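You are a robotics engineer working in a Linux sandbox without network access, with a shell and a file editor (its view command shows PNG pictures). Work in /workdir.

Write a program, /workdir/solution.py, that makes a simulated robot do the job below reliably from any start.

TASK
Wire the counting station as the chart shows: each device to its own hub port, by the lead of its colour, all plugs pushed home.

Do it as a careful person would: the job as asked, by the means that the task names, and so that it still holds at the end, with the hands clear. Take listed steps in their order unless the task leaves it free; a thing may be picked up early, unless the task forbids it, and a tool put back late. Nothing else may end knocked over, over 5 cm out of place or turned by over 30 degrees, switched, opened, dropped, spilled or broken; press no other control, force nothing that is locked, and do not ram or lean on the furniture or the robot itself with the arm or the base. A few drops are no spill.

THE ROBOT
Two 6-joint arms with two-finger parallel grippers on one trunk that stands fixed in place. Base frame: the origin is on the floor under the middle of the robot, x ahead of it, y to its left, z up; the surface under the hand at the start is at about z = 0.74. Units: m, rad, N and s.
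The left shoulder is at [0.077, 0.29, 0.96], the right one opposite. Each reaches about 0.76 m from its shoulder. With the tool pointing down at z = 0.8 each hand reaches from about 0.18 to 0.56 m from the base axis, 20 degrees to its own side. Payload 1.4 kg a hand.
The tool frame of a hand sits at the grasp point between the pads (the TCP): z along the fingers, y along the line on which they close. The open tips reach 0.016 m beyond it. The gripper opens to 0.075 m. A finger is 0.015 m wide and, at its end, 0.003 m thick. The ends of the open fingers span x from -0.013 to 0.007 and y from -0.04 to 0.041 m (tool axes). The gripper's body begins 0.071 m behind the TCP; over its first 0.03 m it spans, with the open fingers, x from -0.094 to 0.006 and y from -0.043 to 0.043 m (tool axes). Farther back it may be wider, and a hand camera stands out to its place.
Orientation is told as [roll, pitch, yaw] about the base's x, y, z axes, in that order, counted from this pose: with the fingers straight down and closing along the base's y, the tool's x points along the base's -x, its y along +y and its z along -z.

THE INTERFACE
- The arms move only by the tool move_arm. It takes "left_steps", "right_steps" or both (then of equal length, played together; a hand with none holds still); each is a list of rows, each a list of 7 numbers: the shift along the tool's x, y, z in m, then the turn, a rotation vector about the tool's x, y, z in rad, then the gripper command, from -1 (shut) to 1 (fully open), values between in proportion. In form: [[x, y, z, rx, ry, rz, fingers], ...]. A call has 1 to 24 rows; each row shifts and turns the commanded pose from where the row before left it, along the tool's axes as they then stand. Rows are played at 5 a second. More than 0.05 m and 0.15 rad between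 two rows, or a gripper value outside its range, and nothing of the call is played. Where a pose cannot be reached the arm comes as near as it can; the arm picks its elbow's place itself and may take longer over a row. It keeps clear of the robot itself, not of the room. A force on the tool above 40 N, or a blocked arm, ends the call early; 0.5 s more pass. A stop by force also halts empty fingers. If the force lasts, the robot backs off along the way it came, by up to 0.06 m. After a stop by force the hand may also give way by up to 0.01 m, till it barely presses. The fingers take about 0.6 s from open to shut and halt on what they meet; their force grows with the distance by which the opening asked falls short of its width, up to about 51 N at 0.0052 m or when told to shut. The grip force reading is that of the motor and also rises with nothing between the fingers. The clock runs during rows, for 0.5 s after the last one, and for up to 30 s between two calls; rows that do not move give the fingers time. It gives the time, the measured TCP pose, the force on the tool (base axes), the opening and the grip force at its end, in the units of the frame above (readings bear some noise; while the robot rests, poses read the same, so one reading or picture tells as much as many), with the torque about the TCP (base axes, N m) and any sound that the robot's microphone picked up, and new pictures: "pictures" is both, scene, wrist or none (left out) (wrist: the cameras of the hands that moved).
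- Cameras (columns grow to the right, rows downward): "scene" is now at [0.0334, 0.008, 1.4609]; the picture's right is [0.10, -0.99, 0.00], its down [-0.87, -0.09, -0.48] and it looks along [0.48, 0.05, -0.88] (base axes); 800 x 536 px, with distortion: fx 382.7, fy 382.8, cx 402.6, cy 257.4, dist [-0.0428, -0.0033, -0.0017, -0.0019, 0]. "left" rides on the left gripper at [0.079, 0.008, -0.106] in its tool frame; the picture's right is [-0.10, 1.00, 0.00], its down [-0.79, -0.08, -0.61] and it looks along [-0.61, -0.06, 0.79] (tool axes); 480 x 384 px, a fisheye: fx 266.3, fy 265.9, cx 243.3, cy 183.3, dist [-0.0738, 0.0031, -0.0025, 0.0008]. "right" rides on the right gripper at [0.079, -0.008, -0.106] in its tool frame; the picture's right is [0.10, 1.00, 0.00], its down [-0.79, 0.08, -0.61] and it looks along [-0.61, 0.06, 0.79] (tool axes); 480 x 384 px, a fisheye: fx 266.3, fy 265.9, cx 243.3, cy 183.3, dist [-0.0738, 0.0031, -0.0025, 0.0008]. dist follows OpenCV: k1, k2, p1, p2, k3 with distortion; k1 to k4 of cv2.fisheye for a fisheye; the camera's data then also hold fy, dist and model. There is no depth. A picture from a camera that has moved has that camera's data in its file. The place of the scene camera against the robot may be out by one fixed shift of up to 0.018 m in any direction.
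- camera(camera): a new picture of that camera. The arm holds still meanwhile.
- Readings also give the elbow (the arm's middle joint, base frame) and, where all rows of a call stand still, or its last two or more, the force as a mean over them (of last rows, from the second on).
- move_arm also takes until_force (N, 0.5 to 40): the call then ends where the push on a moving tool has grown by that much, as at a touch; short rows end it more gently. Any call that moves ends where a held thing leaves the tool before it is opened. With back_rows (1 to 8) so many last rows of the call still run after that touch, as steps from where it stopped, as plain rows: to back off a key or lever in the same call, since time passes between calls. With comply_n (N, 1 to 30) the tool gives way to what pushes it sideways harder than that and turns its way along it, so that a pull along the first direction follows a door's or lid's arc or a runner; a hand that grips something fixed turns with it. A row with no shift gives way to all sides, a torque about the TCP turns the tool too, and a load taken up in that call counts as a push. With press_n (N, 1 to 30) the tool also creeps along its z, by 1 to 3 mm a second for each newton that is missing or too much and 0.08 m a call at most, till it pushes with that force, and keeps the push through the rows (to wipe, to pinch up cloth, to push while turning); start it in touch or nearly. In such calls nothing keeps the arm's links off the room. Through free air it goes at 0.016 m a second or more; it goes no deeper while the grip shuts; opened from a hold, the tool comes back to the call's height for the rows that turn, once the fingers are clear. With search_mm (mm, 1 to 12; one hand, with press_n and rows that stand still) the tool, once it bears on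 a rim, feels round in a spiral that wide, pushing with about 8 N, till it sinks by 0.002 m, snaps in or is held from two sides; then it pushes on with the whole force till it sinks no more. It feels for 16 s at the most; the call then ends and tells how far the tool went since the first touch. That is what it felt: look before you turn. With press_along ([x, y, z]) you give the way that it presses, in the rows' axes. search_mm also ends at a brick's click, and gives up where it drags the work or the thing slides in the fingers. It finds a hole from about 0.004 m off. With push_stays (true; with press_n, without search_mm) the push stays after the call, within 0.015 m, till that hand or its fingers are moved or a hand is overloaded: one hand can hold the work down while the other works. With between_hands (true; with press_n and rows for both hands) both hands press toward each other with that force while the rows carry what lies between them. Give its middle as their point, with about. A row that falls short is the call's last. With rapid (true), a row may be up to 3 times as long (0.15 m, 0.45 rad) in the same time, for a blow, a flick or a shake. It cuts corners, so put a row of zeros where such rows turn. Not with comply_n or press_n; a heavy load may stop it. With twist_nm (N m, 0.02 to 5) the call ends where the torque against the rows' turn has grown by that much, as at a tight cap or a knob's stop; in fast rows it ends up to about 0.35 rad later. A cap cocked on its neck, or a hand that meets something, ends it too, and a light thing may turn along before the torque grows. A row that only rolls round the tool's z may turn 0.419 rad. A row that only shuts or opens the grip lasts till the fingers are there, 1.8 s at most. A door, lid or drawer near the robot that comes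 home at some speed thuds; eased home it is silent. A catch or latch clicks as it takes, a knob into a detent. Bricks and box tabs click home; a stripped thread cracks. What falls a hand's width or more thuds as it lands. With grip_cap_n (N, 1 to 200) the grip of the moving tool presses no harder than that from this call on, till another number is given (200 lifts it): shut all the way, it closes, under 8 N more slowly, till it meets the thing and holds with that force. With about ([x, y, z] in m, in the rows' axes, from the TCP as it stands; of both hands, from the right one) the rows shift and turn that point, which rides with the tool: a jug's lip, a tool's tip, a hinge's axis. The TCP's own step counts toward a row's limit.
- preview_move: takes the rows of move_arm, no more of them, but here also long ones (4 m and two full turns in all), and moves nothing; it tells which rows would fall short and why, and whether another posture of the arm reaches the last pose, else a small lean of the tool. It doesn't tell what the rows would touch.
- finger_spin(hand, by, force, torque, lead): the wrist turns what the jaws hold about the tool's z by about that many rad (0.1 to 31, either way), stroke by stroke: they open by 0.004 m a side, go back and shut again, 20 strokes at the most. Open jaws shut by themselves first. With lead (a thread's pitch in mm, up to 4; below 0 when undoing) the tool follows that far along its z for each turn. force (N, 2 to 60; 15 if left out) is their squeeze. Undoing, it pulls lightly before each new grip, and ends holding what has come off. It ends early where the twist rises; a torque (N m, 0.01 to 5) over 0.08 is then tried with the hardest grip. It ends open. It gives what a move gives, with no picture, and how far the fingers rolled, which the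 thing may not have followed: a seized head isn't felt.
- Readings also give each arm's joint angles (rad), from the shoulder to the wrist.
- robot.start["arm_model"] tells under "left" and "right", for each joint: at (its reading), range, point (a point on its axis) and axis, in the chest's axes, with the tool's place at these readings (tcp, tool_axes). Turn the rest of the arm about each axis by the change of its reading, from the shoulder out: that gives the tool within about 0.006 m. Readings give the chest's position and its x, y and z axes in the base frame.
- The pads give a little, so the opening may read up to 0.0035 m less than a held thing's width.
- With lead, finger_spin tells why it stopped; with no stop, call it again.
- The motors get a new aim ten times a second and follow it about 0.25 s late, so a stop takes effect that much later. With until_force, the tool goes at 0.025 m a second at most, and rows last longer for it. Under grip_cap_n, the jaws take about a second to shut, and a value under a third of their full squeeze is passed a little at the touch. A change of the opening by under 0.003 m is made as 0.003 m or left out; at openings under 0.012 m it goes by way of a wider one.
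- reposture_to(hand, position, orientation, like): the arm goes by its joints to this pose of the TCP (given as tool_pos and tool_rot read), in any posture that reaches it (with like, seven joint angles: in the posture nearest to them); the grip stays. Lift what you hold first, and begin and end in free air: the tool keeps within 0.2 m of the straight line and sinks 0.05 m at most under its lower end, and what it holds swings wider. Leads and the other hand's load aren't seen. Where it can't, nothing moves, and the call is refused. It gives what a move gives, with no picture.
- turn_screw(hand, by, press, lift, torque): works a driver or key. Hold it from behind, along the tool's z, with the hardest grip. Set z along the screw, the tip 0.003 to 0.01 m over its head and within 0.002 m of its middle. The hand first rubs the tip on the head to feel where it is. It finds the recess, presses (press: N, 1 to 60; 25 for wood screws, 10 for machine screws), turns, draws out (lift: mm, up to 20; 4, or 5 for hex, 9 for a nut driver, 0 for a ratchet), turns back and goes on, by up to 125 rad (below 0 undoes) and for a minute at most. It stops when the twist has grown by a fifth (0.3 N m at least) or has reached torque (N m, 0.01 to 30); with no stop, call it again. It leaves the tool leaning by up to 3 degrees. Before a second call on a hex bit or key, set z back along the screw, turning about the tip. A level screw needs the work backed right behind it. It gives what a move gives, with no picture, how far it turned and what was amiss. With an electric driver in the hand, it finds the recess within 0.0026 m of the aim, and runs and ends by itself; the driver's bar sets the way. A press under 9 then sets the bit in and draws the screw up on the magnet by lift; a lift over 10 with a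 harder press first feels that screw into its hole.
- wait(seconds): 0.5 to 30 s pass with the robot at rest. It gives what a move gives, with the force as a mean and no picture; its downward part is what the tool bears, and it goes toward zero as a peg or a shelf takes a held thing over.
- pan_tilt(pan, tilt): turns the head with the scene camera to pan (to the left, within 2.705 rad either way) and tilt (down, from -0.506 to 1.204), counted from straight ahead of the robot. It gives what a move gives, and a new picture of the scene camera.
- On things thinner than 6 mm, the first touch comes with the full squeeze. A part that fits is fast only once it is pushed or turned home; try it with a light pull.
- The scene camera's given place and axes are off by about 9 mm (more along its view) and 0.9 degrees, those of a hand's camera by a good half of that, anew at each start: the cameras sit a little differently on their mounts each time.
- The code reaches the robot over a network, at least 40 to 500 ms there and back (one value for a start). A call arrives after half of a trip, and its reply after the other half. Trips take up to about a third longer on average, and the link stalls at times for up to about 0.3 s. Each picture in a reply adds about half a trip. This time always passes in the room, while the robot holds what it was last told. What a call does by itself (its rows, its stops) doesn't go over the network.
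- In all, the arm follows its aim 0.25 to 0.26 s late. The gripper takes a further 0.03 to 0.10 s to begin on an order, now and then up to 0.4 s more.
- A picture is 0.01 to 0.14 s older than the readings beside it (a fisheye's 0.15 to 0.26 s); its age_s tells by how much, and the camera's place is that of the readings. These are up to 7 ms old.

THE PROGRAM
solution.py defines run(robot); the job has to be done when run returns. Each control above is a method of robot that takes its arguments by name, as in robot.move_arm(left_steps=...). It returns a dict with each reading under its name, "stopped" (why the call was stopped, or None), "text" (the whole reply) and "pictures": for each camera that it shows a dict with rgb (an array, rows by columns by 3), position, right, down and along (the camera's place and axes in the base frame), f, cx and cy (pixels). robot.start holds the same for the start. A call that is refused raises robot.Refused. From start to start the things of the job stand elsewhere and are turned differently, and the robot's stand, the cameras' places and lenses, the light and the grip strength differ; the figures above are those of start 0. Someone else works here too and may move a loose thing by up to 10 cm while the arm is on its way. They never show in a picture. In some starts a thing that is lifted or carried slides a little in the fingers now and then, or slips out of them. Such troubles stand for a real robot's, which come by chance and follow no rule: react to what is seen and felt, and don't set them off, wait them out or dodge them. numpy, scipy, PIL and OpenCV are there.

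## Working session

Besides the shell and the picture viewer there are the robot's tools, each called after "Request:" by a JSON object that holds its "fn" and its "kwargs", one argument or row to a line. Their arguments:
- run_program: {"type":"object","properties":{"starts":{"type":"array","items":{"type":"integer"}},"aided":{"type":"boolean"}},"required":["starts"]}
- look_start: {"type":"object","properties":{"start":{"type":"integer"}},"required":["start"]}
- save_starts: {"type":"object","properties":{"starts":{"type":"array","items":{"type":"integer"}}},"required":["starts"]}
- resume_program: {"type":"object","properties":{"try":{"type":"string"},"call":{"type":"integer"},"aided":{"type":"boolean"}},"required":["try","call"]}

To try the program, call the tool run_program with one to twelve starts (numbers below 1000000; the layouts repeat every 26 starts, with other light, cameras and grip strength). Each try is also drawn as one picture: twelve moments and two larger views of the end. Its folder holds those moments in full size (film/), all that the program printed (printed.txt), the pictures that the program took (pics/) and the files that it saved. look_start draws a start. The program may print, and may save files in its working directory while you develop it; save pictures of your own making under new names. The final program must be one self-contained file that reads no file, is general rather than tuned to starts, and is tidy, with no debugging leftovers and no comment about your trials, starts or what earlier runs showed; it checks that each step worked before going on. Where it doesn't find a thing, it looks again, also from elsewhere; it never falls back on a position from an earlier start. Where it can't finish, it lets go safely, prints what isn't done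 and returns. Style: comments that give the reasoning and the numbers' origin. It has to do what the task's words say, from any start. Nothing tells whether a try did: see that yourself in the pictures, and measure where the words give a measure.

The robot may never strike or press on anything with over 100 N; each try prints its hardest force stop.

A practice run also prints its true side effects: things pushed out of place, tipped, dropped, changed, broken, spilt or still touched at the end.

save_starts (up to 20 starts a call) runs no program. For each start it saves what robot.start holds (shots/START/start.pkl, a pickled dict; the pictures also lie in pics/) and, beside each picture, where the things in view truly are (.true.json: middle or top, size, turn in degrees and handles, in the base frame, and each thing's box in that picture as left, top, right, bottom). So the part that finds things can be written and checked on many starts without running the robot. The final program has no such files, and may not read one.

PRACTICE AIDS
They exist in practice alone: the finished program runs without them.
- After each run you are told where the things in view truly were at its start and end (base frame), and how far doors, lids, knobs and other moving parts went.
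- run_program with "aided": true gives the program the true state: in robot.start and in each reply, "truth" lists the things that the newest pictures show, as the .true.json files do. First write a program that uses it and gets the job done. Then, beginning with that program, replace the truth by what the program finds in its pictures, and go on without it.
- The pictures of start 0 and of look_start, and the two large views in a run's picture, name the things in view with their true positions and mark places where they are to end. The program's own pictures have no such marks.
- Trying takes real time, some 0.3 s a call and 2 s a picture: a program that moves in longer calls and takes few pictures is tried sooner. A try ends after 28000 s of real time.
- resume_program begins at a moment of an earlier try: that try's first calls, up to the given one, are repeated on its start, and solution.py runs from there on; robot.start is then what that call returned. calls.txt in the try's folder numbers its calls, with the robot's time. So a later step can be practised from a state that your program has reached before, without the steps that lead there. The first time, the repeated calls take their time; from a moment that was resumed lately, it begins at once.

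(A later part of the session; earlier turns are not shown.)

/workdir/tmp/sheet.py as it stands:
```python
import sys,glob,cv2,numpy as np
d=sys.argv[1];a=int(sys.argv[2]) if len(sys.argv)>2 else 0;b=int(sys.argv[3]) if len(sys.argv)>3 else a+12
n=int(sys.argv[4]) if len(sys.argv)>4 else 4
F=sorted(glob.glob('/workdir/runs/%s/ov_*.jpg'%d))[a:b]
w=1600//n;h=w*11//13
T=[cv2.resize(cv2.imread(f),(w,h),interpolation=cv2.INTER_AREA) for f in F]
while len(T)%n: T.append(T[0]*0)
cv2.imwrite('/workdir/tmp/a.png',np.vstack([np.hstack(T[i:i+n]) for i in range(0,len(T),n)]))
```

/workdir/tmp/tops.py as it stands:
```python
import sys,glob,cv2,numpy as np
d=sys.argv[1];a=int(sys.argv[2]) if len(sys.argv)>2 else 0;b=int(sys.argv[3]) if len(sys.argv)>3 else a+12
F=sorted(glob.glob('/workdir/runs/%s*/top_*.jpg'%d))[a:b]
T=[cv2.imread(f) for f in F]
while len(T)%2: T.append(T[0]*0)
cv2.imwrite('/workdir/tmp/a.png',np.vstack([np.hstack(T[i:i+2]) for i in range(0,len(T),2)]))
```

Request:
{"fn": "run_program", "kwargs": {
  "starts": [3]
}}

```text
start 3: the program crashed; ended at 924 s after 364 calls; force stops 74, the hardest at 48 N; side effects: none; picture: runs/016_start3/film.png
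truly, at the start (base frame, m): green lead middle [0.515, 0.461, 0.742]; green flat plug middle [0.387, 0.405, 0.745], turned 104.0 degrees; green barrel plug middle [0.376, 0.452, 0.745], turned 104.0 degrees; blue lead middle [0.372, -0.198, 0.742]; blue flat plug middle [0.365, -0.103, 0.745], turned -10.0 degrees; blue jack plug middle [0.413, -0.11, 0.745], turned -10.0 degrees; red lead middle [0.398, 0.213, 0.742]; red flat plug middle [0.415, 0.123, 0.745], turned 176.0 degrees; red square plug middle [0.367, 0.125, 0.746], turned 176.0 degrees; yellow lead middle [0.55, -0.385, 0.742]; yellow flat plug middle [0.436, -0.454, 0.745], turned 111.0 degrees; yellow slim plug middle [0.42, -0.409, 0.744], turned 111.0 degrees; blank block middle [0.378, -0.591, 0.75], turned -13.0 degrees; figure five block middle [0.436, -0.591, 0.752], turned -84.0 degrees; letter f block middle [0.376, -0.649, 0.752], turned -78.0 degrees; letter r block middle [0.439, -0.644, 0.752], turned -76.0 degrees
truly, at the end (base frame, m): green lead middle [0.515, 0.461, 0.742]; green flat plug middle [0.387, 0.405, 0.745], turned 104.0 degrees; green barrel plug middle [0.376, 0.452, 0.745], turned 104.0 degrees; blue lead middle [0.382, 0.148, 0.763]; blue flat plug middle [0.446, 0.076, 0.776], turned -90.0 degrees; blue jack plug middle [0.448, 0.19, 0.776], turned -89.0 degrees; red lead middle [0.369, -0.111, 0.767]; red flat plug middle [0.446, -0.056, 0.776], turned 90.0 degrees; red square plug middle [0.448, -0.155, 0.776], turned 90.0 degrees; yellow lead middle [0.387, -0.135, 0.758]; yellow flat plug middle [0.332, 0.004, 0.747], turned 146.0 degrees; yellow slim plug middle [0.368, -0.35, 0.744], turned -6.0 degrees; blank block middle [0.378, -0.591, 0.75], turned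 -13.0 degrees; letter f block middle [0.376, -0.649, 0.752], turned -78.0 degrees; figure five block middle [0.436, -0.591, 0.752], turned -84.0 degrees; letter r block middle [0.439, -0.644, 0.752], turned -76.0 degrees
,-160) s432 f0.78 m0.90
 318   826   detour right pitch -0.6 rev True roll 0 -> yellow flat(-110, -15, -60) s0 f0.00 m0.00
 319   832   hover yellow flat( -25,-462,-159) s0 f0.00 m0.97 tilt -2 off [ 0.9  0.6 -0.2] marks 125
 324   839   took right pitch -0.6 yellow flat( -25,-463,-159) s0 f0.00 m0.97 w 15.8 held [13.6  0.   4.6] [180.   33.3   0. ] end in plug [-13.5   0.   -4.8]
 333   857 SURVEY home [1, 2, 5, 6]
 333   857   sees radi yellow flat(-127,  -8,-117) s484 f0.83 m0.84 yellow slim( -92,-361, -96) s416 f0.82 m0.80
 334   864   hover yellow flat(-128,  -8,-118) s0 f0.00 m0.85 tilt -2 off [-1.7  0.   1.8] marks 138
 338   870   took left pitch -0.65 yellow flat(-130,  -7,-117) s0 f0.00 m0.95 w 17.6 held [-13.3   0.   22. ] [180.  -37.2 180. ] end in plug [-18.2   0.   -6.2]
yellow flat plug: the fingers hold 17.6 mm, which is not the plug
 343   878 SURVEY home [1, 2, 5, 6]
 343   878   sees radi yellow flat^(-130,  -7,-119) s323 f0.86 m0.51 yellow slim( -92,-361, -96) s403 f0.79 m0.82
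 343   878   detour left pitch -0.3 rev False roll 0 -> yellow flat(-110, -30,  60) s0 f0.00 m0.00
 344   886   hover yellow flat^(-124,  -5,-119) s0 f0.00 m0.59 tilt 24 off [5.5 1.8 4.2] marks 190
yellow flat plug: the fingers do not come down beside the plug
 363   916 SURVEY home [1, 2, 5, 6]
 363   916   sees radi yellow flat^(-129,  -5,-126) s330 f0.90 m0.52 yellow slim( -92,-361, -97) s415 f0.81 m0.82
 363   916   detour left pitch -0.3 rev False roll 0 -> yellow flat(-110, -30,  60) s0 f0.00 m0.00
 364   924   hover yellow flat^(-128,   0,-125) s0 f0.00 m0.46 tilt 2 off [ 1.5  5.8 -0.2] marks 163
 364   924 END home [1, 2, 5, 6] cpu 43
Traceback (most recent call last):
  File "solution.py", line 6, in run
    job.work()
    ~~~~~~~~^^
  File "/workdir/dev/sol.py", line 1369, in work
    self.connect(lead, port)
    ~~~~~~~~~~~~^^^^^^^^^^^^
  File "/workdir/dev/sol.py", line 1331, in connect
    spot = self.fetch(lead, port)
  File "/workdir/dev/sol.py", line 1298, in fetch
    seen = self.look_down(lead, port, np.clip(plug.middle[1], -0.45, 0.45))
  File "/workdir/dev/sol.py", line 1187, in look_down
    arm = self.engage(self.arms[y < 0])
                      ~~~~~~~~~^^^^^^^
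TypeError: list indices must be integers or slices, not numpy.bool
```

```bash
cd /workdir; python3 tmp/tops.py 016 0 14; cut -c1-165 runs/016_start3/printed.txt | head -190
```

```text
  21    45 cal left 7 True [-0.3 -0.3 -0.4 -3.  -0.1 -2.1]
  21    45 cal right 5 True [ 0.3 -0.3  0.9 -0.7  2.7  0.9]
  21    45 station [470.2   5.4 740. ] [0. 0. 0.]
  22    45 SURVEY home []
  22    45   sees radi blue flat( -96,-114,  80) s533 f0.85 m0.93 blue jack( -49,-122,  78) s326 f0.79 m0.90
  23    50   hover blue flat( -96,-114,  79) s0 f0.00 m0.94 tilt 0 off [0.  0.1 0.3] marks 214
  27    56   took right pitch -0.65 blue flat( -96,-113,  79) s0 f0.00 m0.95 w 15.8 held [-13.1   0.   25.6] [180.  -36.4 180. ] end in plug [-20.3   0.   -3. ]
  31    69   measured [-13.8   0.4  24.4] [-179.6  -35.3  179.2] m0.85 end in plug [-20.2  -0.2  -4. ]
  32    72     tip flat [-15.8   1.5   8.5] rpy [0.2 0.3 0.1] F [ 0.2 -1.2  0.1] marks 296
  33    76     tip flat [ 1.3 -0.1  8.3] rpy [-0.2 -0.2  0.3] F [-7.4 -0.6  0.9] marks 272
  34    80     tip flat [2.  0.4 0.2] rpy [0.1 0.  0. ] F [-6.3  0.7  0.8] marks 252
  35    84    ! move_arm None snap []
  35    84     tip flat [8.8 0.1 0.1] rpy [ 0.1 -0.2 -0. ] F [-3.2  0.  -0.1] marks 237
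  41    93 SURVEY home [2]
  41    93   sees radi red flat( -45, 114, -93) s503 f0.81 m0.95 red square( -93, 117, -93) s465 f0.77 m0.96
  41    93   detour left pitch 0 rev True roll 0 -> red flat( -70, -75,  15) s0 f0.00 m0.00
  42   100   hover red flat( -45, 112, -94) s0 f0.00 m0.95 tilt -0 off [ 0.3 -1.5  0.6] marks 81
  46   106   took left pitch 0 red flat( -45, 112, -94) s0 f0.00 m0.94 w 16.0 held [18.4  0.  10.1] [180.    1.5   0. ] end in plug [-13.6   0.   -5.6]
  57   132 SURVEY home [2]
  57   132   sees radi red flat( -71, -86, -41) s475 f0.79 m0.96 red square( -60,  93,  33) s457 f0.83 m0.96
  58   138   hover red flat( -70, -87, -44) s0 f0.00 m0.93 tilt -10 off [ 1.1 -1.1  0.1] marks 254
  59   141   hover red flat( -70, -86, -43) s0 f0.00 m0.92 tilt -8 off [-0.7  0.4  0.5] marks 256
  63   147   took right pitch -0.5 red flat( -70, -87, -44) s0 f0.00 m0.87 w 15.8 held [-14.7   0.   21.1] [180.  -25.7 180. ] end in plug [-20.   0.  -4.]
  66   156   measured [-13.9   0.   19.5] [ 179.1  -26.1 -179.2] m0.80 end in plug [-18.5  -0.2  -5.2]
  67   159     tip flat [-14.9   2.2   8.7] rpy [0.4 0.1 0.1] F [-1.1 -1.   0.7] marks 277
  68   163     tip flat [ 0.6 -1.3  5.9] rpy [0.1 0.2 0.1] F [-8.  -0.4  2.5] marks 257
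  69   167     tip flat [2.6 0.2 1.2] rpy [0.  0.1 0.4] F [-7.5 -0.3  0.1] marks 244
  70   171    ! move_arm None snap []
  70   171     tip flat [ 9.2 -0.1  1.1] rpy [ 0.1 -0.4 -0.3] F [-4.2  0.2  0.2] marks 233
  76   180 SURVEY home [2, 5]
  76   180   sees radi red square(-136,  50,  62) s442 f0.74 m0.95
  77   186   hover red square(-136,  50,  61) s0 f0.00 m0.95 tilt 1 off [-0.6 -0.5  1.1] marks 232
  81   191   took right pitch -0.65 red square(-137,  49,  62) s0 f0.00 m0.93 w 13.9 held [-12.1   0.   22.5] [180. -37. 180.] end in plug [-17.6   0.   -5.1]
  84   196   measured [-12.7  -0.   19.9] [179.6 -33.9 179.8] m0.70 end in plug [-16.8   0.1  -6.6]
  85   200     tip square [-12.9   0.2   8.8] rpy [ 0.4 -0.2 -0.1] F [-0.2  0.1 -0.4] marks 231
  86   204     tip square [ 1.1 -0.1  2.9] rpy [-0.1  0.5  0.1] F [-3.   0.  -4.4] marks 222
  87   208     tip square [ 4.6 -0.5  3. ] rpy [ 0.1 -0.2 -0.2] F [-6.4  0.8 -0.9] marks 226
  88   212     tip square [ 6.1 -0.5  2.9] rpy [-0.1 -0.2 -0.6] F [-14.9  -1.4   3.7] marks 227
  90   219     tip square [ 6.1 -0.5  3. ] rpy [-0.1 -0.2 -0.6] F [-14.   -1.    5.1] marks 227
  91   223    ! move_arm stopped in row 17 (right hand): the force on the tool passed its limit at 41 N (the readings are from after the stop); the commanded pose is
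  92   223     tip square [ 6.2 -0.5  3.1] rpy [ 0.2 -0.2 -1. ] F [-3.5  1.4  1.8] marks 224
  93   228    ! move_arm stopped in row 19 (right hand): the force on the tool passed its limit at 44 N (the readings are from after the stop); the commanded pose is
  94   228     tip square [ 9.1 -0.6  3.3] rpy [ 0.6 -1.7 -1.2] F [-4.9  1.9  1. ] marks 217
  95   233     tip square [ 9.1 -0.6  3.2] rpy [ 0.4 -1.7 -0.7] F [-9.9 -0.6  0.5] marks 219
  96   237     tip square [ 9.  -0.5  3.2] rpy [ 0.2 -1.4 -0.8] F [-23.1  -5.5   6.4] marks 218
  97   241    ! move_arm stopped in row 13 (right hand): the force on the tool passed its limit at 40 N (the readings are from after the stop); the commanded pose is
  98   241     tip square [ 8.2 -0.6  3.4] rpy [ 0.2 -1.2 -1.1] F [-5.3  0.1  6.3] marks 217
  99   245    ! move_arm stopped in row 18 (right hand): the force on the tool passed its limit at 44 N (the readings are from after the stop); the commanded pose is
 100   245     tip square [10.1 -0.7  3.4] rpy [ 1.2 -1.9 -1.9] F [-4.   0.9  1.1] marks 215
 101   250    ! move_arm stopped in row 18 (right hand): the force on the tool passed its limit at 44 N (the readings are from after the stop); the commanded pose is
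 102   250     tip square [10.5 -0.6  3.4] rpy [ 1.8 -2.  -2. ] F [-4.7  1.8  4.5] marks 213
 103   255     tip square [10.2 -0.6  3.5] rpy [ 0.4 -1.9 -0.7] F [-9.4  0.5 -0.7] marks 213
 104   259     tip square [10.3 -0.6  3.4] rpy [ 0.3 -1.8 -0.9] F [-25.9  -7.2   9.5] marks 217
 106   266     tip square [10.1 -0.7  3.5] rpy [ 0.2 -1.7 -0.9] F [-22.7  -4.4   6.9] marks 218
 107   270    ! move_arm stopped in row 16 (right hand): the force on the tool passed its limit at 42 N (the readings are from after the stop); the commanded pose is
 108   270     tip square [10.5 -0.6  3.6] rpy [ 0.3 -1.9 -0.9] F [-4.3  0.9  2.1] marks 219
 109   275    ! move_arm stopped in row 18 (right hand): the force on the tool passed its limit at 43 N (the readings are from after the stop); the commanded pose is
 110   275     tip square [10.5 -0.6  3.6] rpy [ 1.1 -2.  -1.2] F [-2.9  3.   0.1] marks 209
 111   280     tip square [10.4 -0.5  3.7] rpy [ 0.3 -2.2 -0.4] F [-8.6  0.2  1.9] marks 217
 112   284     tip square [10.7 -0.6  3.5] rpy [ 0.2 -1.9 -0.8] F [-24.6  -4.8  10.1] marks 215
 113   288    ! move_arm stopped in row 14 (right hand): the force on the tool passed its limit at 40 N (the readings are from after the stop); the commanded pose is
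 114   288     tip square [ 9.8 -0.4  3.8] rpy [ 0.2 -1.7 -0.7] F [-5.8 -0.9  5.6] marks 218
 115   292    ! move_arm stopped in row 18 (right hand): the force on the tool passed its limit at 43 N (the readings are from after the stop); the commanded pose is
 116   292     tip square [10.3 -0.4  3.8] rpy [ 1.  -1.9 -1. ] F [-3.5  2.6  3.8] marks 219
 117   297    ! move_arm stopped in row 18 (right hand): the force on the tool passed its limit at 43 N (the readings are from after the stop); the commanded pose is
 118   297     tip square [10.1 -0.3  3.9] rpy [ 1.  -2.  -0.6] F [-2.5  1.4 -2.3] marks 219
 119   302     tip square [11.1 -0.2  3.5] rpy [-0.2 -2.1 -0.4] F [-11.8  -1.5   5.1] marks 218
 120   306     tip square [11.1 -0.2  3.6] rpy [-0.4 -2.  -0.3] F [-27.2  -6.9  12. ] marks 216
 121   310    ! move_arm stopped in row 14 (right hand): the force on the tool passed its limit at 40 N (the readings are from after the stop); the commanded pose is
 122   310     tip square [10.2 -0.3  3.8] rpy [-0.5 -1.7 -0.3] F [-6.  -0.9  3.7] marks 219
 123   314    ! move_arm stopped in row 18 (right hand): the force on the tool passed its limit at 42 N (the readings are from after the stop); the commanded pose is
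 124   314     tip square [10.4 -0.4  3.8] rpy [ 0.6 -2.  -0.6] F [-2.2  1.8  0.2] marks 215
 125   319    ! move_arm stopped in row 18 (right hand): the force on the tool passed its limit at 42 N (the readings are from after the stop); the commanded pose is
 126   319     tip square [10.5 -0.4  3.9] rpy [ 1.4 -2.2 -0.5] F [-2.6  2.1  0. ] marks 217
 127   324     tip square [11.  -0.3  3.6] rpy [-0.  -2.1 -0.4] F [-12.3  -1.2   7.4] marks 221
 128   328     tip square [11.2 -0.4  3.5] rpy [-0.2 -2.  -0.5] F [-28.   -7.4  13.2] marks 218
 129   331    ! move_arm stopped in row 13 (right hand): the force on the tool passed its limit at 40 N (the readings are from after the stop); the commanded pose is
 130   331     tip square [10.3 -0.4  3.8] rpy [-0.3 -1.6 -0.4] F [-5.2 -0.5  4.8] marks 220
 131   336    ! move_arm stopped in row 17 (right hand): the force on the tool passed its limit at 45 N (the readings are from after the stop); the commanded pose is
 132   336     tip square [10.4 -0.4  3.8] rpy [ 0.6 -1.8 -0.6] F [-3.5  1.9  3.6] marks 218
 133   340    ! move_arm stopped in row 17 (right hand): the force on the tool passed its limit at 42 N (the readings are from after the stop); the commanded pose is
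 134   340     tip square [10.6 -0.2  3.8] rpy [ 0.2 -2.   0.1] F [-2.9  1.7  2.8] marks 218
 135   345     tip square [11.1 -0.3  3.7] rpy [-0.1 -2.6 -0.7] F [-13.5  -1.5   7.5] marks 217
 136   348    ! move_arm stopped in row 9 (right hand): the force on the tool passed its limit at 40 N (the readings are from after the stop); the commanded pose is 
 136   348     tip square [10.7 -0.2  3.7] rpy [-0.7 -1.7 -0.2] F [-0.1  1.  -2.8] marks 218
 137   352    ! move_arm stopped in row 14 (right hand): the force on the tool passed its limit at 40 N (the readings are from after the stop); the commanded pose is
 138   352     tip square [10.8 -0.2  3.7] rpy [-0.3 -1.8 -0.2] F [-4.9  0.8  4.5] marks 215
 139   356    ! move_arm stopped in row 17 (right hand): the force on the tool passed its limit at 46 N (the readings are from after the stop); the commanded pose is
 140   356     tip square [10.3 -0.3  3.9] rpy [ 1.  -2.  -0.3] F [-2.4  2.5  1. ] marks 215
 141   360    ! move_arm stopped in row 17 (right hand): the force on the tool passed its limit at 43 N (the readings are from after the stop); the commanded pose is
 142   360     tip square [10.5 -0.4  3.9] rpy [ 1.5 -2.1 -0.6] F [-3.   0.7  0.6] marks 215
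 143   365     tip square [11.1 -0.2  3.6] rpy [-0.4 -2.4 -0.5] F [-12.3  -1.6   8.5] marks 217
 144   370     tip square [11.   0.   3.5] rpy [-0.9 -2.   0.1] F [-26.8  -6.4  15.2] marks 216
 145   373    ! move_arm stopped in row 13 (right hand): the force on the tool passed its limit at 42 N (the readings are from after the stop); the commanded pose is
 146   373     tip square [10.2 -0.1  3.8] rpy [-0.9 -1.7  0.1] F [-5.1 -0.4  4.1] marks 220
 147   378    ! move_arm stopped in row 17 (right hand): the force on the tool passed its limit at 45 N (the readings are from after the stop); the commanded pose is
 148   378     tip square [10.4 -0.3  3.8] rpy [ 0.8 -2.  -0.2] F [-2.2  2.2  2.1] marks 219
 149   382    ! move_arm stopped in row 16 (right hand): the force on the tool passed its limit at 46 N (the readings are from after the stop); the commanded pose is
 150   382     tip square [10.4 -0.3  3.8] rpy [ 1.1 -2.1 -0.3] F [-3.5  2.1  2.9] marks 218
 151   387     tip square [11.1  0.   3.5] rpy [-0.7 -2.6 -0.3] F [-14.9  -1.   12.1] marks 216
 152   389    ! move_arm stopped in row 8 (right hand): the force on the tool passed its limit at 40 N (the readings are from after the stop); the commanded pose is 
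 152   389     tip square [10.7 -0.   3.7] rpy [-1.  -1.9 -0.1] F [-0.3  0.7 -2.9] marks 214
 153   393    ! move_arm stopped in row 14 (right hand): the force on the tool passed its limit at 43 N (the readings are from after the stop); the commanded pose is
 154   393     tip square [10.9 -0.3  3.6] rpy [-0.3 -1.9 -0.1] F [-3.1  1.3  2.8] marks 217
 155   397    ! move_arm stopped in row 16 (right hand): the force on the tool passed its limit at 43 N (the readings are from after the stop); the commanded pose is
 156   397     tip square [10.7 -0.2  3.7] rpy [ 0.4 -2.1 -0. ] F [-2.6  2.8  0.7] marks 220
 157   402    ! move_arm stopped in row 17 (right hand): the force on the tool passed its limit at 44 N (the readings are from after the stop); the commanded pose is
 158   402     tip square [10.7 -0.2  3.7] rpy [ 1.3 -2.2 -0.3] F [-3.9  1.3  1.3] marks 219
 159   407     tip square [11.   0.1  3.5] rpy [-0.7 -2.7 -0.4] F [-14.8  -2.   11.3] marks 218
 160   409    ! move_arm stopped in row 8 (right hand): the force on the tool passed its limit at 41 N (the readings are from after the stop); the commanded pose is 
 160   409     tip square [10.8  0.2  3.5] rpy [-1.  -1.9  0. ] F [ 1.4  1.8 -2.7] marks 214
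 161   413    ! move_arm stopped in row 14 (right hand): the force on the tool passed its limit at 41 N (the readings are from after the stop); the commanded pose is
 162   413     tip square [10.8  0.   3.5] rpy [-0.5 -1.9  0.1] F [-0.3  0.8  0.1] marks 225
 163   417    ! move_arm stopped in row 16 (right hand): the force on the tool passed its limit at 45 N (the readings are from after the stop); the commanded pose is
 164   417     tip square [10.9 -0.   3.6] rpy [ 1.  -2.1 -0.4] F [-2.7  1.   4.5] marks 220
 165   421    ! move_arm stopped in row 16 (right hand): the force on the tool passed its limit at 44 N (the readings are from after the stop); the commanded pose is
 166   421     tip square [10.9 -0.   3.6] rpy [ 1.1 -2.2 -0.3] F [-3.3  1.2  3.4] marks 215
 167   426     tip square [11.3  0.2  3.4] rpy [-0.8 -3.3 -0.3] F [-17.6  -2.9  13.8] marks 219
 168   429    ! move_arm stopped in row 8 (right hand): the force on the tool passed its limit at 40 N (the readings are from after the stop); the commanded pose is 
 168   429     tip square [11.   0.2  3.4] rpy [-1.  -2.2  0.1] F [ 1.9  1.  -5. ] marks 216
 169   432    ! move_arm stopped in row 14 (right hand): the force on the tool passed its limit at 44 N (the readings are from after the stop); the commanded pose is
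 170   432     tip square [10.8  0.2  3.5] rpy [-0.7 -2.1  0.2] F [-0.6  0.7 -2.4] marks 221
 171   437    ! move_arm stopped in row 16 (right hand): the force on the tool passed its limit at 41 N (the readings are from after the stop); the commanded pose is
 172   437     tip square [10.8  0.1  3.5] rpy [ 0.6 -2.6  0. ] F [ 0.5  0.3 -2. ] marks 218
 173   441    ! move_arm stopped in row 16 (right hand): the force on the tool passed its limit at 43 N (the readings are from after the stop); the commanded pose is
 174   441     tip square [10.9  0.1  3.5] rpy [ 1.  -2.6 -0. ] F [-0.7  0.9  0.3] marks 221
 175   446     tip square [11.1  0.3  3.3] rpy [-0.7 -3.5 -0.4] F [-21.   -3.1  17.6] marks 214
 176   448    ! move_arm stopped in row 8 (right hand): the force on the tool passed its limit at 41 N (the readings are from after the stop); the commanded pose is 
 176   448     tip square [11.   0.3  3.4] rpy [-0.9 -2.5  0.1] F [ 2.5  0.9 -3.6] marks 215
 177   452    ! move_arm stopped in row 13 (right hand): the force on the tool passed its limit at 44 N (the readings are from after the stop); the commanded pose is
 178   452     tip square [10.9  0.3  3.4] rpy [-0.6 -2.2  0.1] F [-0.2  1.5 -1. ] marks 217
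 179   456    ! move_arm stopped in row 16 (right hand): the force on the tool passed its limit at 43 N (the readings are from after the stop); the commanded pose is
 180   456     tip square [10.8  0.1  3.5] rpy [ 1.1 -2.7 -0. ] F [ 1.1  1.  -4.5] marks 216
 181   460    ! move_arm stopped in row 16 (right hand): the force on the tool passed its limit at 43 N (the readings are from after the stop); the commanded pose is
 182   460     tip square [10.5  0.1  3.6] rpy [ 0.9 -3.1  0. ] F [ 0.   0.1 -1.1] marks 216
 183   465     tip square [11.3  0.2  3.2] rpy [-1.2 -3.2 -0.4] F [-18.8  -3.9  19.1] marks 211
 184   468    ! move_arm stopped in row 7 (right hand): the force on the tool passed its limit at 42 N (the readings are from after the stop); the commanded pose is 
 184   468     tip square [11.   0.2  3.4] rpy [-1.5 -2.6  0.1] F [ 0.3 -1.  -2.5] marks 215
 185   471    ! move_arm stopped in row 12 (right hand): the force on the tool passed its limit at 45 N (the readings are from after the stop); the commanded pose is
 186   471     tip square [10.7  0.1  3.4] rpy [-0.4 -2.4  0.1] F [ 0.7  0.6 -1.3] marks 223
 187   475    ! move_arm stopped in row 16 (right hand): the force on the tool passed its limit at 45 N (the readings are from after the stop); the commanded pose is
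 188   475     tip square [10.8  0.   3.4] rpy [ 0.9 -2.6 -0.1] F [ 2.   0.4 -1.7] marks 220
 189   480    ! move_arm stopped in row 16 (right hand): the force on the tool passed its limit at 44 N (the readings are from after the stop); the commanded pose is
 190   480     tip square [10.8  0.   3.5] rpy [ 1.1 -3.  -0.1] F [0.3 1.8 0.1] marks 218
 191   484     tip square [11.6  0.3  3. ] rpy [-1.1 -3.4 -0.3] F [-21.7  -2.2  22.4] marks 220
 192   486    ! move_arm stopped in row 6 (right hand): the force on the tool passed its limit at 41 N (the readings are from after the stop); the commanded pose is 
 192   486     tip square [11.2  0.3  3.1] rpy [-1.2 -2.8 -0.1] F [ 2.   1.2 -4.2] marks 219
 193   490    ! move_arm stopped in row 12 (right hand): the force on the tool passed its limit at 45 N (the readings are from after the stop); the commanded pose is
 194   490     tip square [10.8  0.1  3.3] rpy [-0.3 -2.4  0.1] F [ 1.5  0.8 -2.2] marks 222
 195   494    ! move_arm stopped in row 15 (right hand): the force on the tool passed its limit at 42 N (the readings are from after the stop); the commanded pose is
 196   494     tip square [10.9  0.1  3.3] rpy [ 0.9 -2.9  0.1] F [ 1.5  1.  -2.6] marks 217
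 197   498    ! move_arm stopped in row 15 (right hand): the force on the tool passed its limit at 45 N (the readings are from after the stop); the commanded pose is
 198   498     tip square [10.8  0.1  3.4] rpy [ 0.8 -3.1  0. ] F [ 1.2  0.3 -1.5] marks 216
 199   503     tip square [11.2  0.3  3. ] rpy [-1.3 -3.6 -0.5] F [-23.1  -2.5  21.9] marks 215
 200   505    ! move_arm stopped in row 6 (right hand): the force on the tool passed its limit at 42 N (the readings are from after the stop); the commanded pose is 
 200   505     tip square [11.1  0.2  3.2] rpy [-1.4 -3.  -0.1] F [ 2.5  1.1 -3.7] marks 215
 201   509    ! move_arm stopped in row 12 (right hand): the force on the tool passed its limit at 44 N (the readings are from after the stop); the commanded pose is
 202   509     tip square [11.1  0.2  3.2] rpy [-0.7 -2.7  0.1] F [ 2.   0.7 -2.6] marks 221
 203   513    ! move_arm stopped in row 15 (right hand): the force on the tool passed its limit at 47 N (the readings are from after the stop); the commanded pose is
 204   513     tip square [10.8  0.1  3.2] rpy [ 0.6 -2.8 -0. ] F [ 0.3  0.7 -1.3] marks 222
 205   517    ! move_arm stopped in row 15 (right hand): the force on the tool passed its limit at 46 N (the readings are from after the stop); the commanded pose is
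 206   517     tip square [10.8  0.1  3.4] rpy [ 1.2 -3.2  0. ] F [ 0.5  1.  -1.9] marks 216
 207   522     tip square [11.4  0.3  2.9] rpy [-1.2 -3.6 -0.3] F [-24.6  -4.2  25. ] marks 216
 208   524    ! move_arm stopped in row 4 (right hand): the force on the tool passed its limit at 42 N (the readings are from after the stop); the commanded pose is 
 208   524     tip square [11.2  0.2  3.1] rpy [-1.3 -3.2 -0.2] F [ 1.4  0.9 -1.9] marks 219
 209   527    ! move_arm stopped in row 12 (right hand): the force on the tool passed its limit at 45 N (the readings are from after the stop); the commanded pose is
 210   527     tip square [11.2  0.2  3.1] rpy [-0.9 -2.7  0.2] F [ 1.4  0.2 -2.7] marks 222
 211   531    ! move_arm stopped in row 15 (right hand): the force on the tool passed its limit at 47 N (the readings are from after the stop); the commanded pose is
 212   531     tip square [11.   0.1  3.2] rpy [ 0.6 -2.9  0.1] F [-0.3  1.2 -0.5] marks 221
 213   535    ! move_arm stopped in row 15 (right hand): the force on the tool passed its limit at 45 N (the readings are from after the stop); the commanded pose is
 214   535     tip square [10.9  0.1  3.2] rpy [ 1.2 -3.5  0.1] F [-0.8  0.1  0.5] marks 215
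 215   540     tip square [11.3  0.3  2.8] rpy [-1.4 -3.8 -0.4] F [-24.9  -4.4  25. ] marks 211
 216   542    ! move_arm stopped in row 4 (right hand): the force on the tool passed its limit at 41 N (the readings are from after the stop); the commanded pose is 
 216   542     tip square [11.   0.3  3.1] rpy [-1.5 -3.4 -0.2] F [ 1.2  0.7 -2.2] marks 220
 217   545    ! move_arm stopped in row 12 (right hand): the force on the tool passed its limit at 45 N (the readings are from after the stop); the commanded pose is
 218   545     tip square [10.7  0.3  3.2] rpy [-0.8 -2.8  0.2] F [ 2.3  1.5 -3.6] marks 214
 219   549    ! move_arm stopped in row 15 (right hand): the force on the tool passed its limit at 47 N (the readings are from after the stop); the commanded pose is
 220   549     tip square [11.   0.2  3.1] rpy [ 0.3 -2.9  0.2] F [ 1.2  1.8 -2. ] marks 213
 221   554    ! move_arm stopped in row 15 (right hand): the force on the tool passed its limit at 47 N (the readings are from after the stop); the commanded pose is
 222   554     tip square [11.   0.1  3.1] rpy [ 0.9 -3.2  0. ] F [-0.7  0.5  0.8] marks 217
 223   559     tip square [11.5  0.4  2.6] rpy [-1.6 -4.1 -0.3] F [-26.8  -2.9  27.7] marks 214
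 224   560    ! move_arm stopped in row 4 (right hand): the force on the tool passed its limit at 42 N (the readings are from after the stop); the commanded pose is 
 224   560     tip square [11.1  0.2  3. ] rpy [-1.6 -3.8 -0.1] F [ 0.5  0.3 -2.1] marks 213
 225   563    ! move_arm stopped in row 12 (right hand): the force on the tool passed its limit at 48 N (the readings are from after the stop); the commanded pose is
 226   563     tip square [11.   0.2  2.9] rpy [-0.9 -2.8  0.2] F [-0.3  0.9 -1.8] marks 216
 227   568    ! move_arm stopped in row 15 (right hand): the force on the tool passed its limit at 45 N (the readings are from after the stop); the commanded pose is
 228   568     tip square [10.9  0.2  3. ] rpy [ 0.7 -3.2  0.2] F [ 1.4  1.4 -2.9] marks 214
 229   572    ! move_arm stopped in row 15 (right hand): the force on the tool passed its limit at 45 N (the readings are from after the stop); the commanded pose is
 230   572     tip square [10.9  0.2  3. ] rpy [ 1.2 -3.6  0.2] F [-0.2  0.4  0.4] marks 220
 231   577    ! move_arm stopped in row 19 (right hand): the force on the tool passed its limit at 40 N (the readings are from after the stop); the commanded pose is
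```

```bash
cd /workdir; cut -c1-165 runs/016_start3/printed.txt | awk '$1>=285' | grep -v "stopped in" | head -40; python3 tmp/sheet.py 016 0 24 6; cp tmp/a.png tmp/b.png;  python3 tmp/tops.py 016 0 14
```

```text
 285   747     tip jack [-0.2 -1.4  0.3] rpy [-0.4 -0.1 -0.3] F [-8.1  0.6  0.3] marks 197
 286   751     tip jack [-0.6 -0.7 -3.4] rpy [-0.5 -0.1 -0.1] F [-6.1  0.   0.8] marks 194
blue jack plug: the tip does not find the port
 293   762 SURVEY home [2, 5, 6]
 293   762   sees radi blue jack( -64, 187,  38) s334 f0.94 m0.87
 294   767   hover blue jack( -66, 185,  37) s0 f0.00 m0.90 tilt 3 off [-2.  -1.8  1.5] marks 159
 298   773   took left pitch -0.65 blue jack( -66, 185,  35) s0 f0.00 m0.83 w 8.8 held [-13.4   0.   23.2] [180.  -42.5 180. ] end in plug [-18.5   0.   -7.1]
 301   777   measured [-13.4  -1.1  23.6] [ 178.   -40.5 -177.3] m0.80 end in plug [-19.    0.5  -6.2]
 302   780     tip jack [-13.7  -0.4   6.8] rpy [-0.2  0.3 -0.1] F [-0.7 -0.8 -0.1] marks 228
 303   784     tip jack [-2.2  0.1  4.8] rpy [ 0.2  1.  -0.4] F [-6.  -0.6  0.1] marks 229
 304   789     tip jack [-0.2 -0.7  1.2] rpy [-0.2  0.6 -0.3] F [-8.9 -0.4  1.8] marks 222
 305   794     tip jack [-0.1 -0.1  0.3] rpy [-0.4  0.5 -0.2] F [-4.8 -0.7 -1.5] marks 221
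 306   799     tip jack [ 1.2 -0.9 -1.1] rpy [-0.5  0.5 -0.4] F [-5.1 -0.5 -0.7] marks 212
 307   803     tip jack [ 6.7 -1.  -1.5] rpy [-0.5  1.5 -0.5] F [-5.6  0.1  0. ] marks 219
 308   809     tip jack [ 6.8 -1.  -1.5] rpy [-0.8  1.1 -0.7] F [-5.3 -0.2  1.9] marks 220
 310   813     tip jack [ 7.3 -1.2 -1. ] rpy [-1.   1.3 -1. ] F [ 3.  -0.1 -3.6] marks 227
 312   818     tip jack [13.6 -1.   4.1] rpy [-1.1 -1.8 -0.7] F [ 0.9 -0.2 -2.3] marks 209
 318   826 SURVEY home [1, 2, 5, 6]
 318   826   sees radi yellow flat( -25,-463,-160) s570 f0.82 m0.93 yellow slim( -42,-418,-160) s432 f0.78 m0.90
 318   826   detour right pitch -0.6 rev True roll 0 -> yellow flat(-110, -15, -60) s0 f0.00 m0.00
 319   832   hover yellow flat( -25,-462,-159) s0 f0.00 m0.97 tilt -2 off [ 0.9  0.6 -0.2] marks 125
 324   839   took right pitch -0.6 yellow flat( -25,-463,-159) s0 f0.00 m0.97 w 15.8 held [13.6  0.   4.6] [180.   33.3   0. ] end in plug [-13.5   0.   -4.8]
 333   857 SURVEY home [1, 2, 5, 6]
 333   857   sees radi yellow flat(-127,  -8,-117) s484 f0.83 m0.84 yellow slim( -92,-361, -96) s416 f0.82 m0.80
 334   864   hover yellow flat(-128,  -8,-118) s0 f0.00 m0.85 tilt -2 off [-1.7  0.   1.8] marks 138
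 338   870   took left pitch -0.65 yellow flat(-130,  -7,-117) s0 f0.00 m0.95 w 17.6 held [-13.3   0.   22. ] [180.  -37.2 180. ] end in plug [-18.2   0.   -6.2]
yellow flat plug: the fingers hold 17.6 mm, which is not the plug
 343   878 SURVEY home [1, 2, 5, 6]
 343   878   sees radi yellow flat^(-130,  -7,-119) s323 f0.86 m0.51 yellow slim( -92,-361, -96) s403 f0.79 m0.82
 343   878   detour left pitch -0.3 rev False roll 0 -> yellow flat(-110, -30,  60) s0 f0.00 m0.00
 344   886   hover yellow flat^(-124,  -5,-119) s0 f0.00 m0.59 tilt 24 off [5.5 1.8 4.2] marks 190
yellow flat plug: the fingers do not come down beside the plug
 363   916 SURVEY home [1, 2, 5, 6]
 363   916   sees radi yellow flat^(-129,  -5,-126) s330 f0.90 m0.52 yellow slim( -92,-361, -97) s415 f0.81 m0.82
 363   916   detour left pitch -0.3 rev False roll 0 -> yellow flat(-110, -30,  60) s0 f0.00 m0.00
 364   924   hover yellow flat^(-128,   0,-125) s0 f0.00 m0.46 tilt 2 off [ 1.5  5.8 -0.2] marks 163
 364   924 END home [1, 2, 5, 6] cpu 43
Traceback (most recent call last):
  File "/workdir/tmp/sheet.py", line 8, in <module>
    cv2.imwrite('/workdir/tmp/a.png',np.vstack([np.hstack(T[i:i+n]) for i in range(0,len(T),n)]))
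                                     ~~~~~~~~~^^^^^^^^^^^^^^^^^^^^^^^^^^^^^^^^^^^^^^^^^^^^^^^^^^
ValueError: need at least one array to concatenate
```

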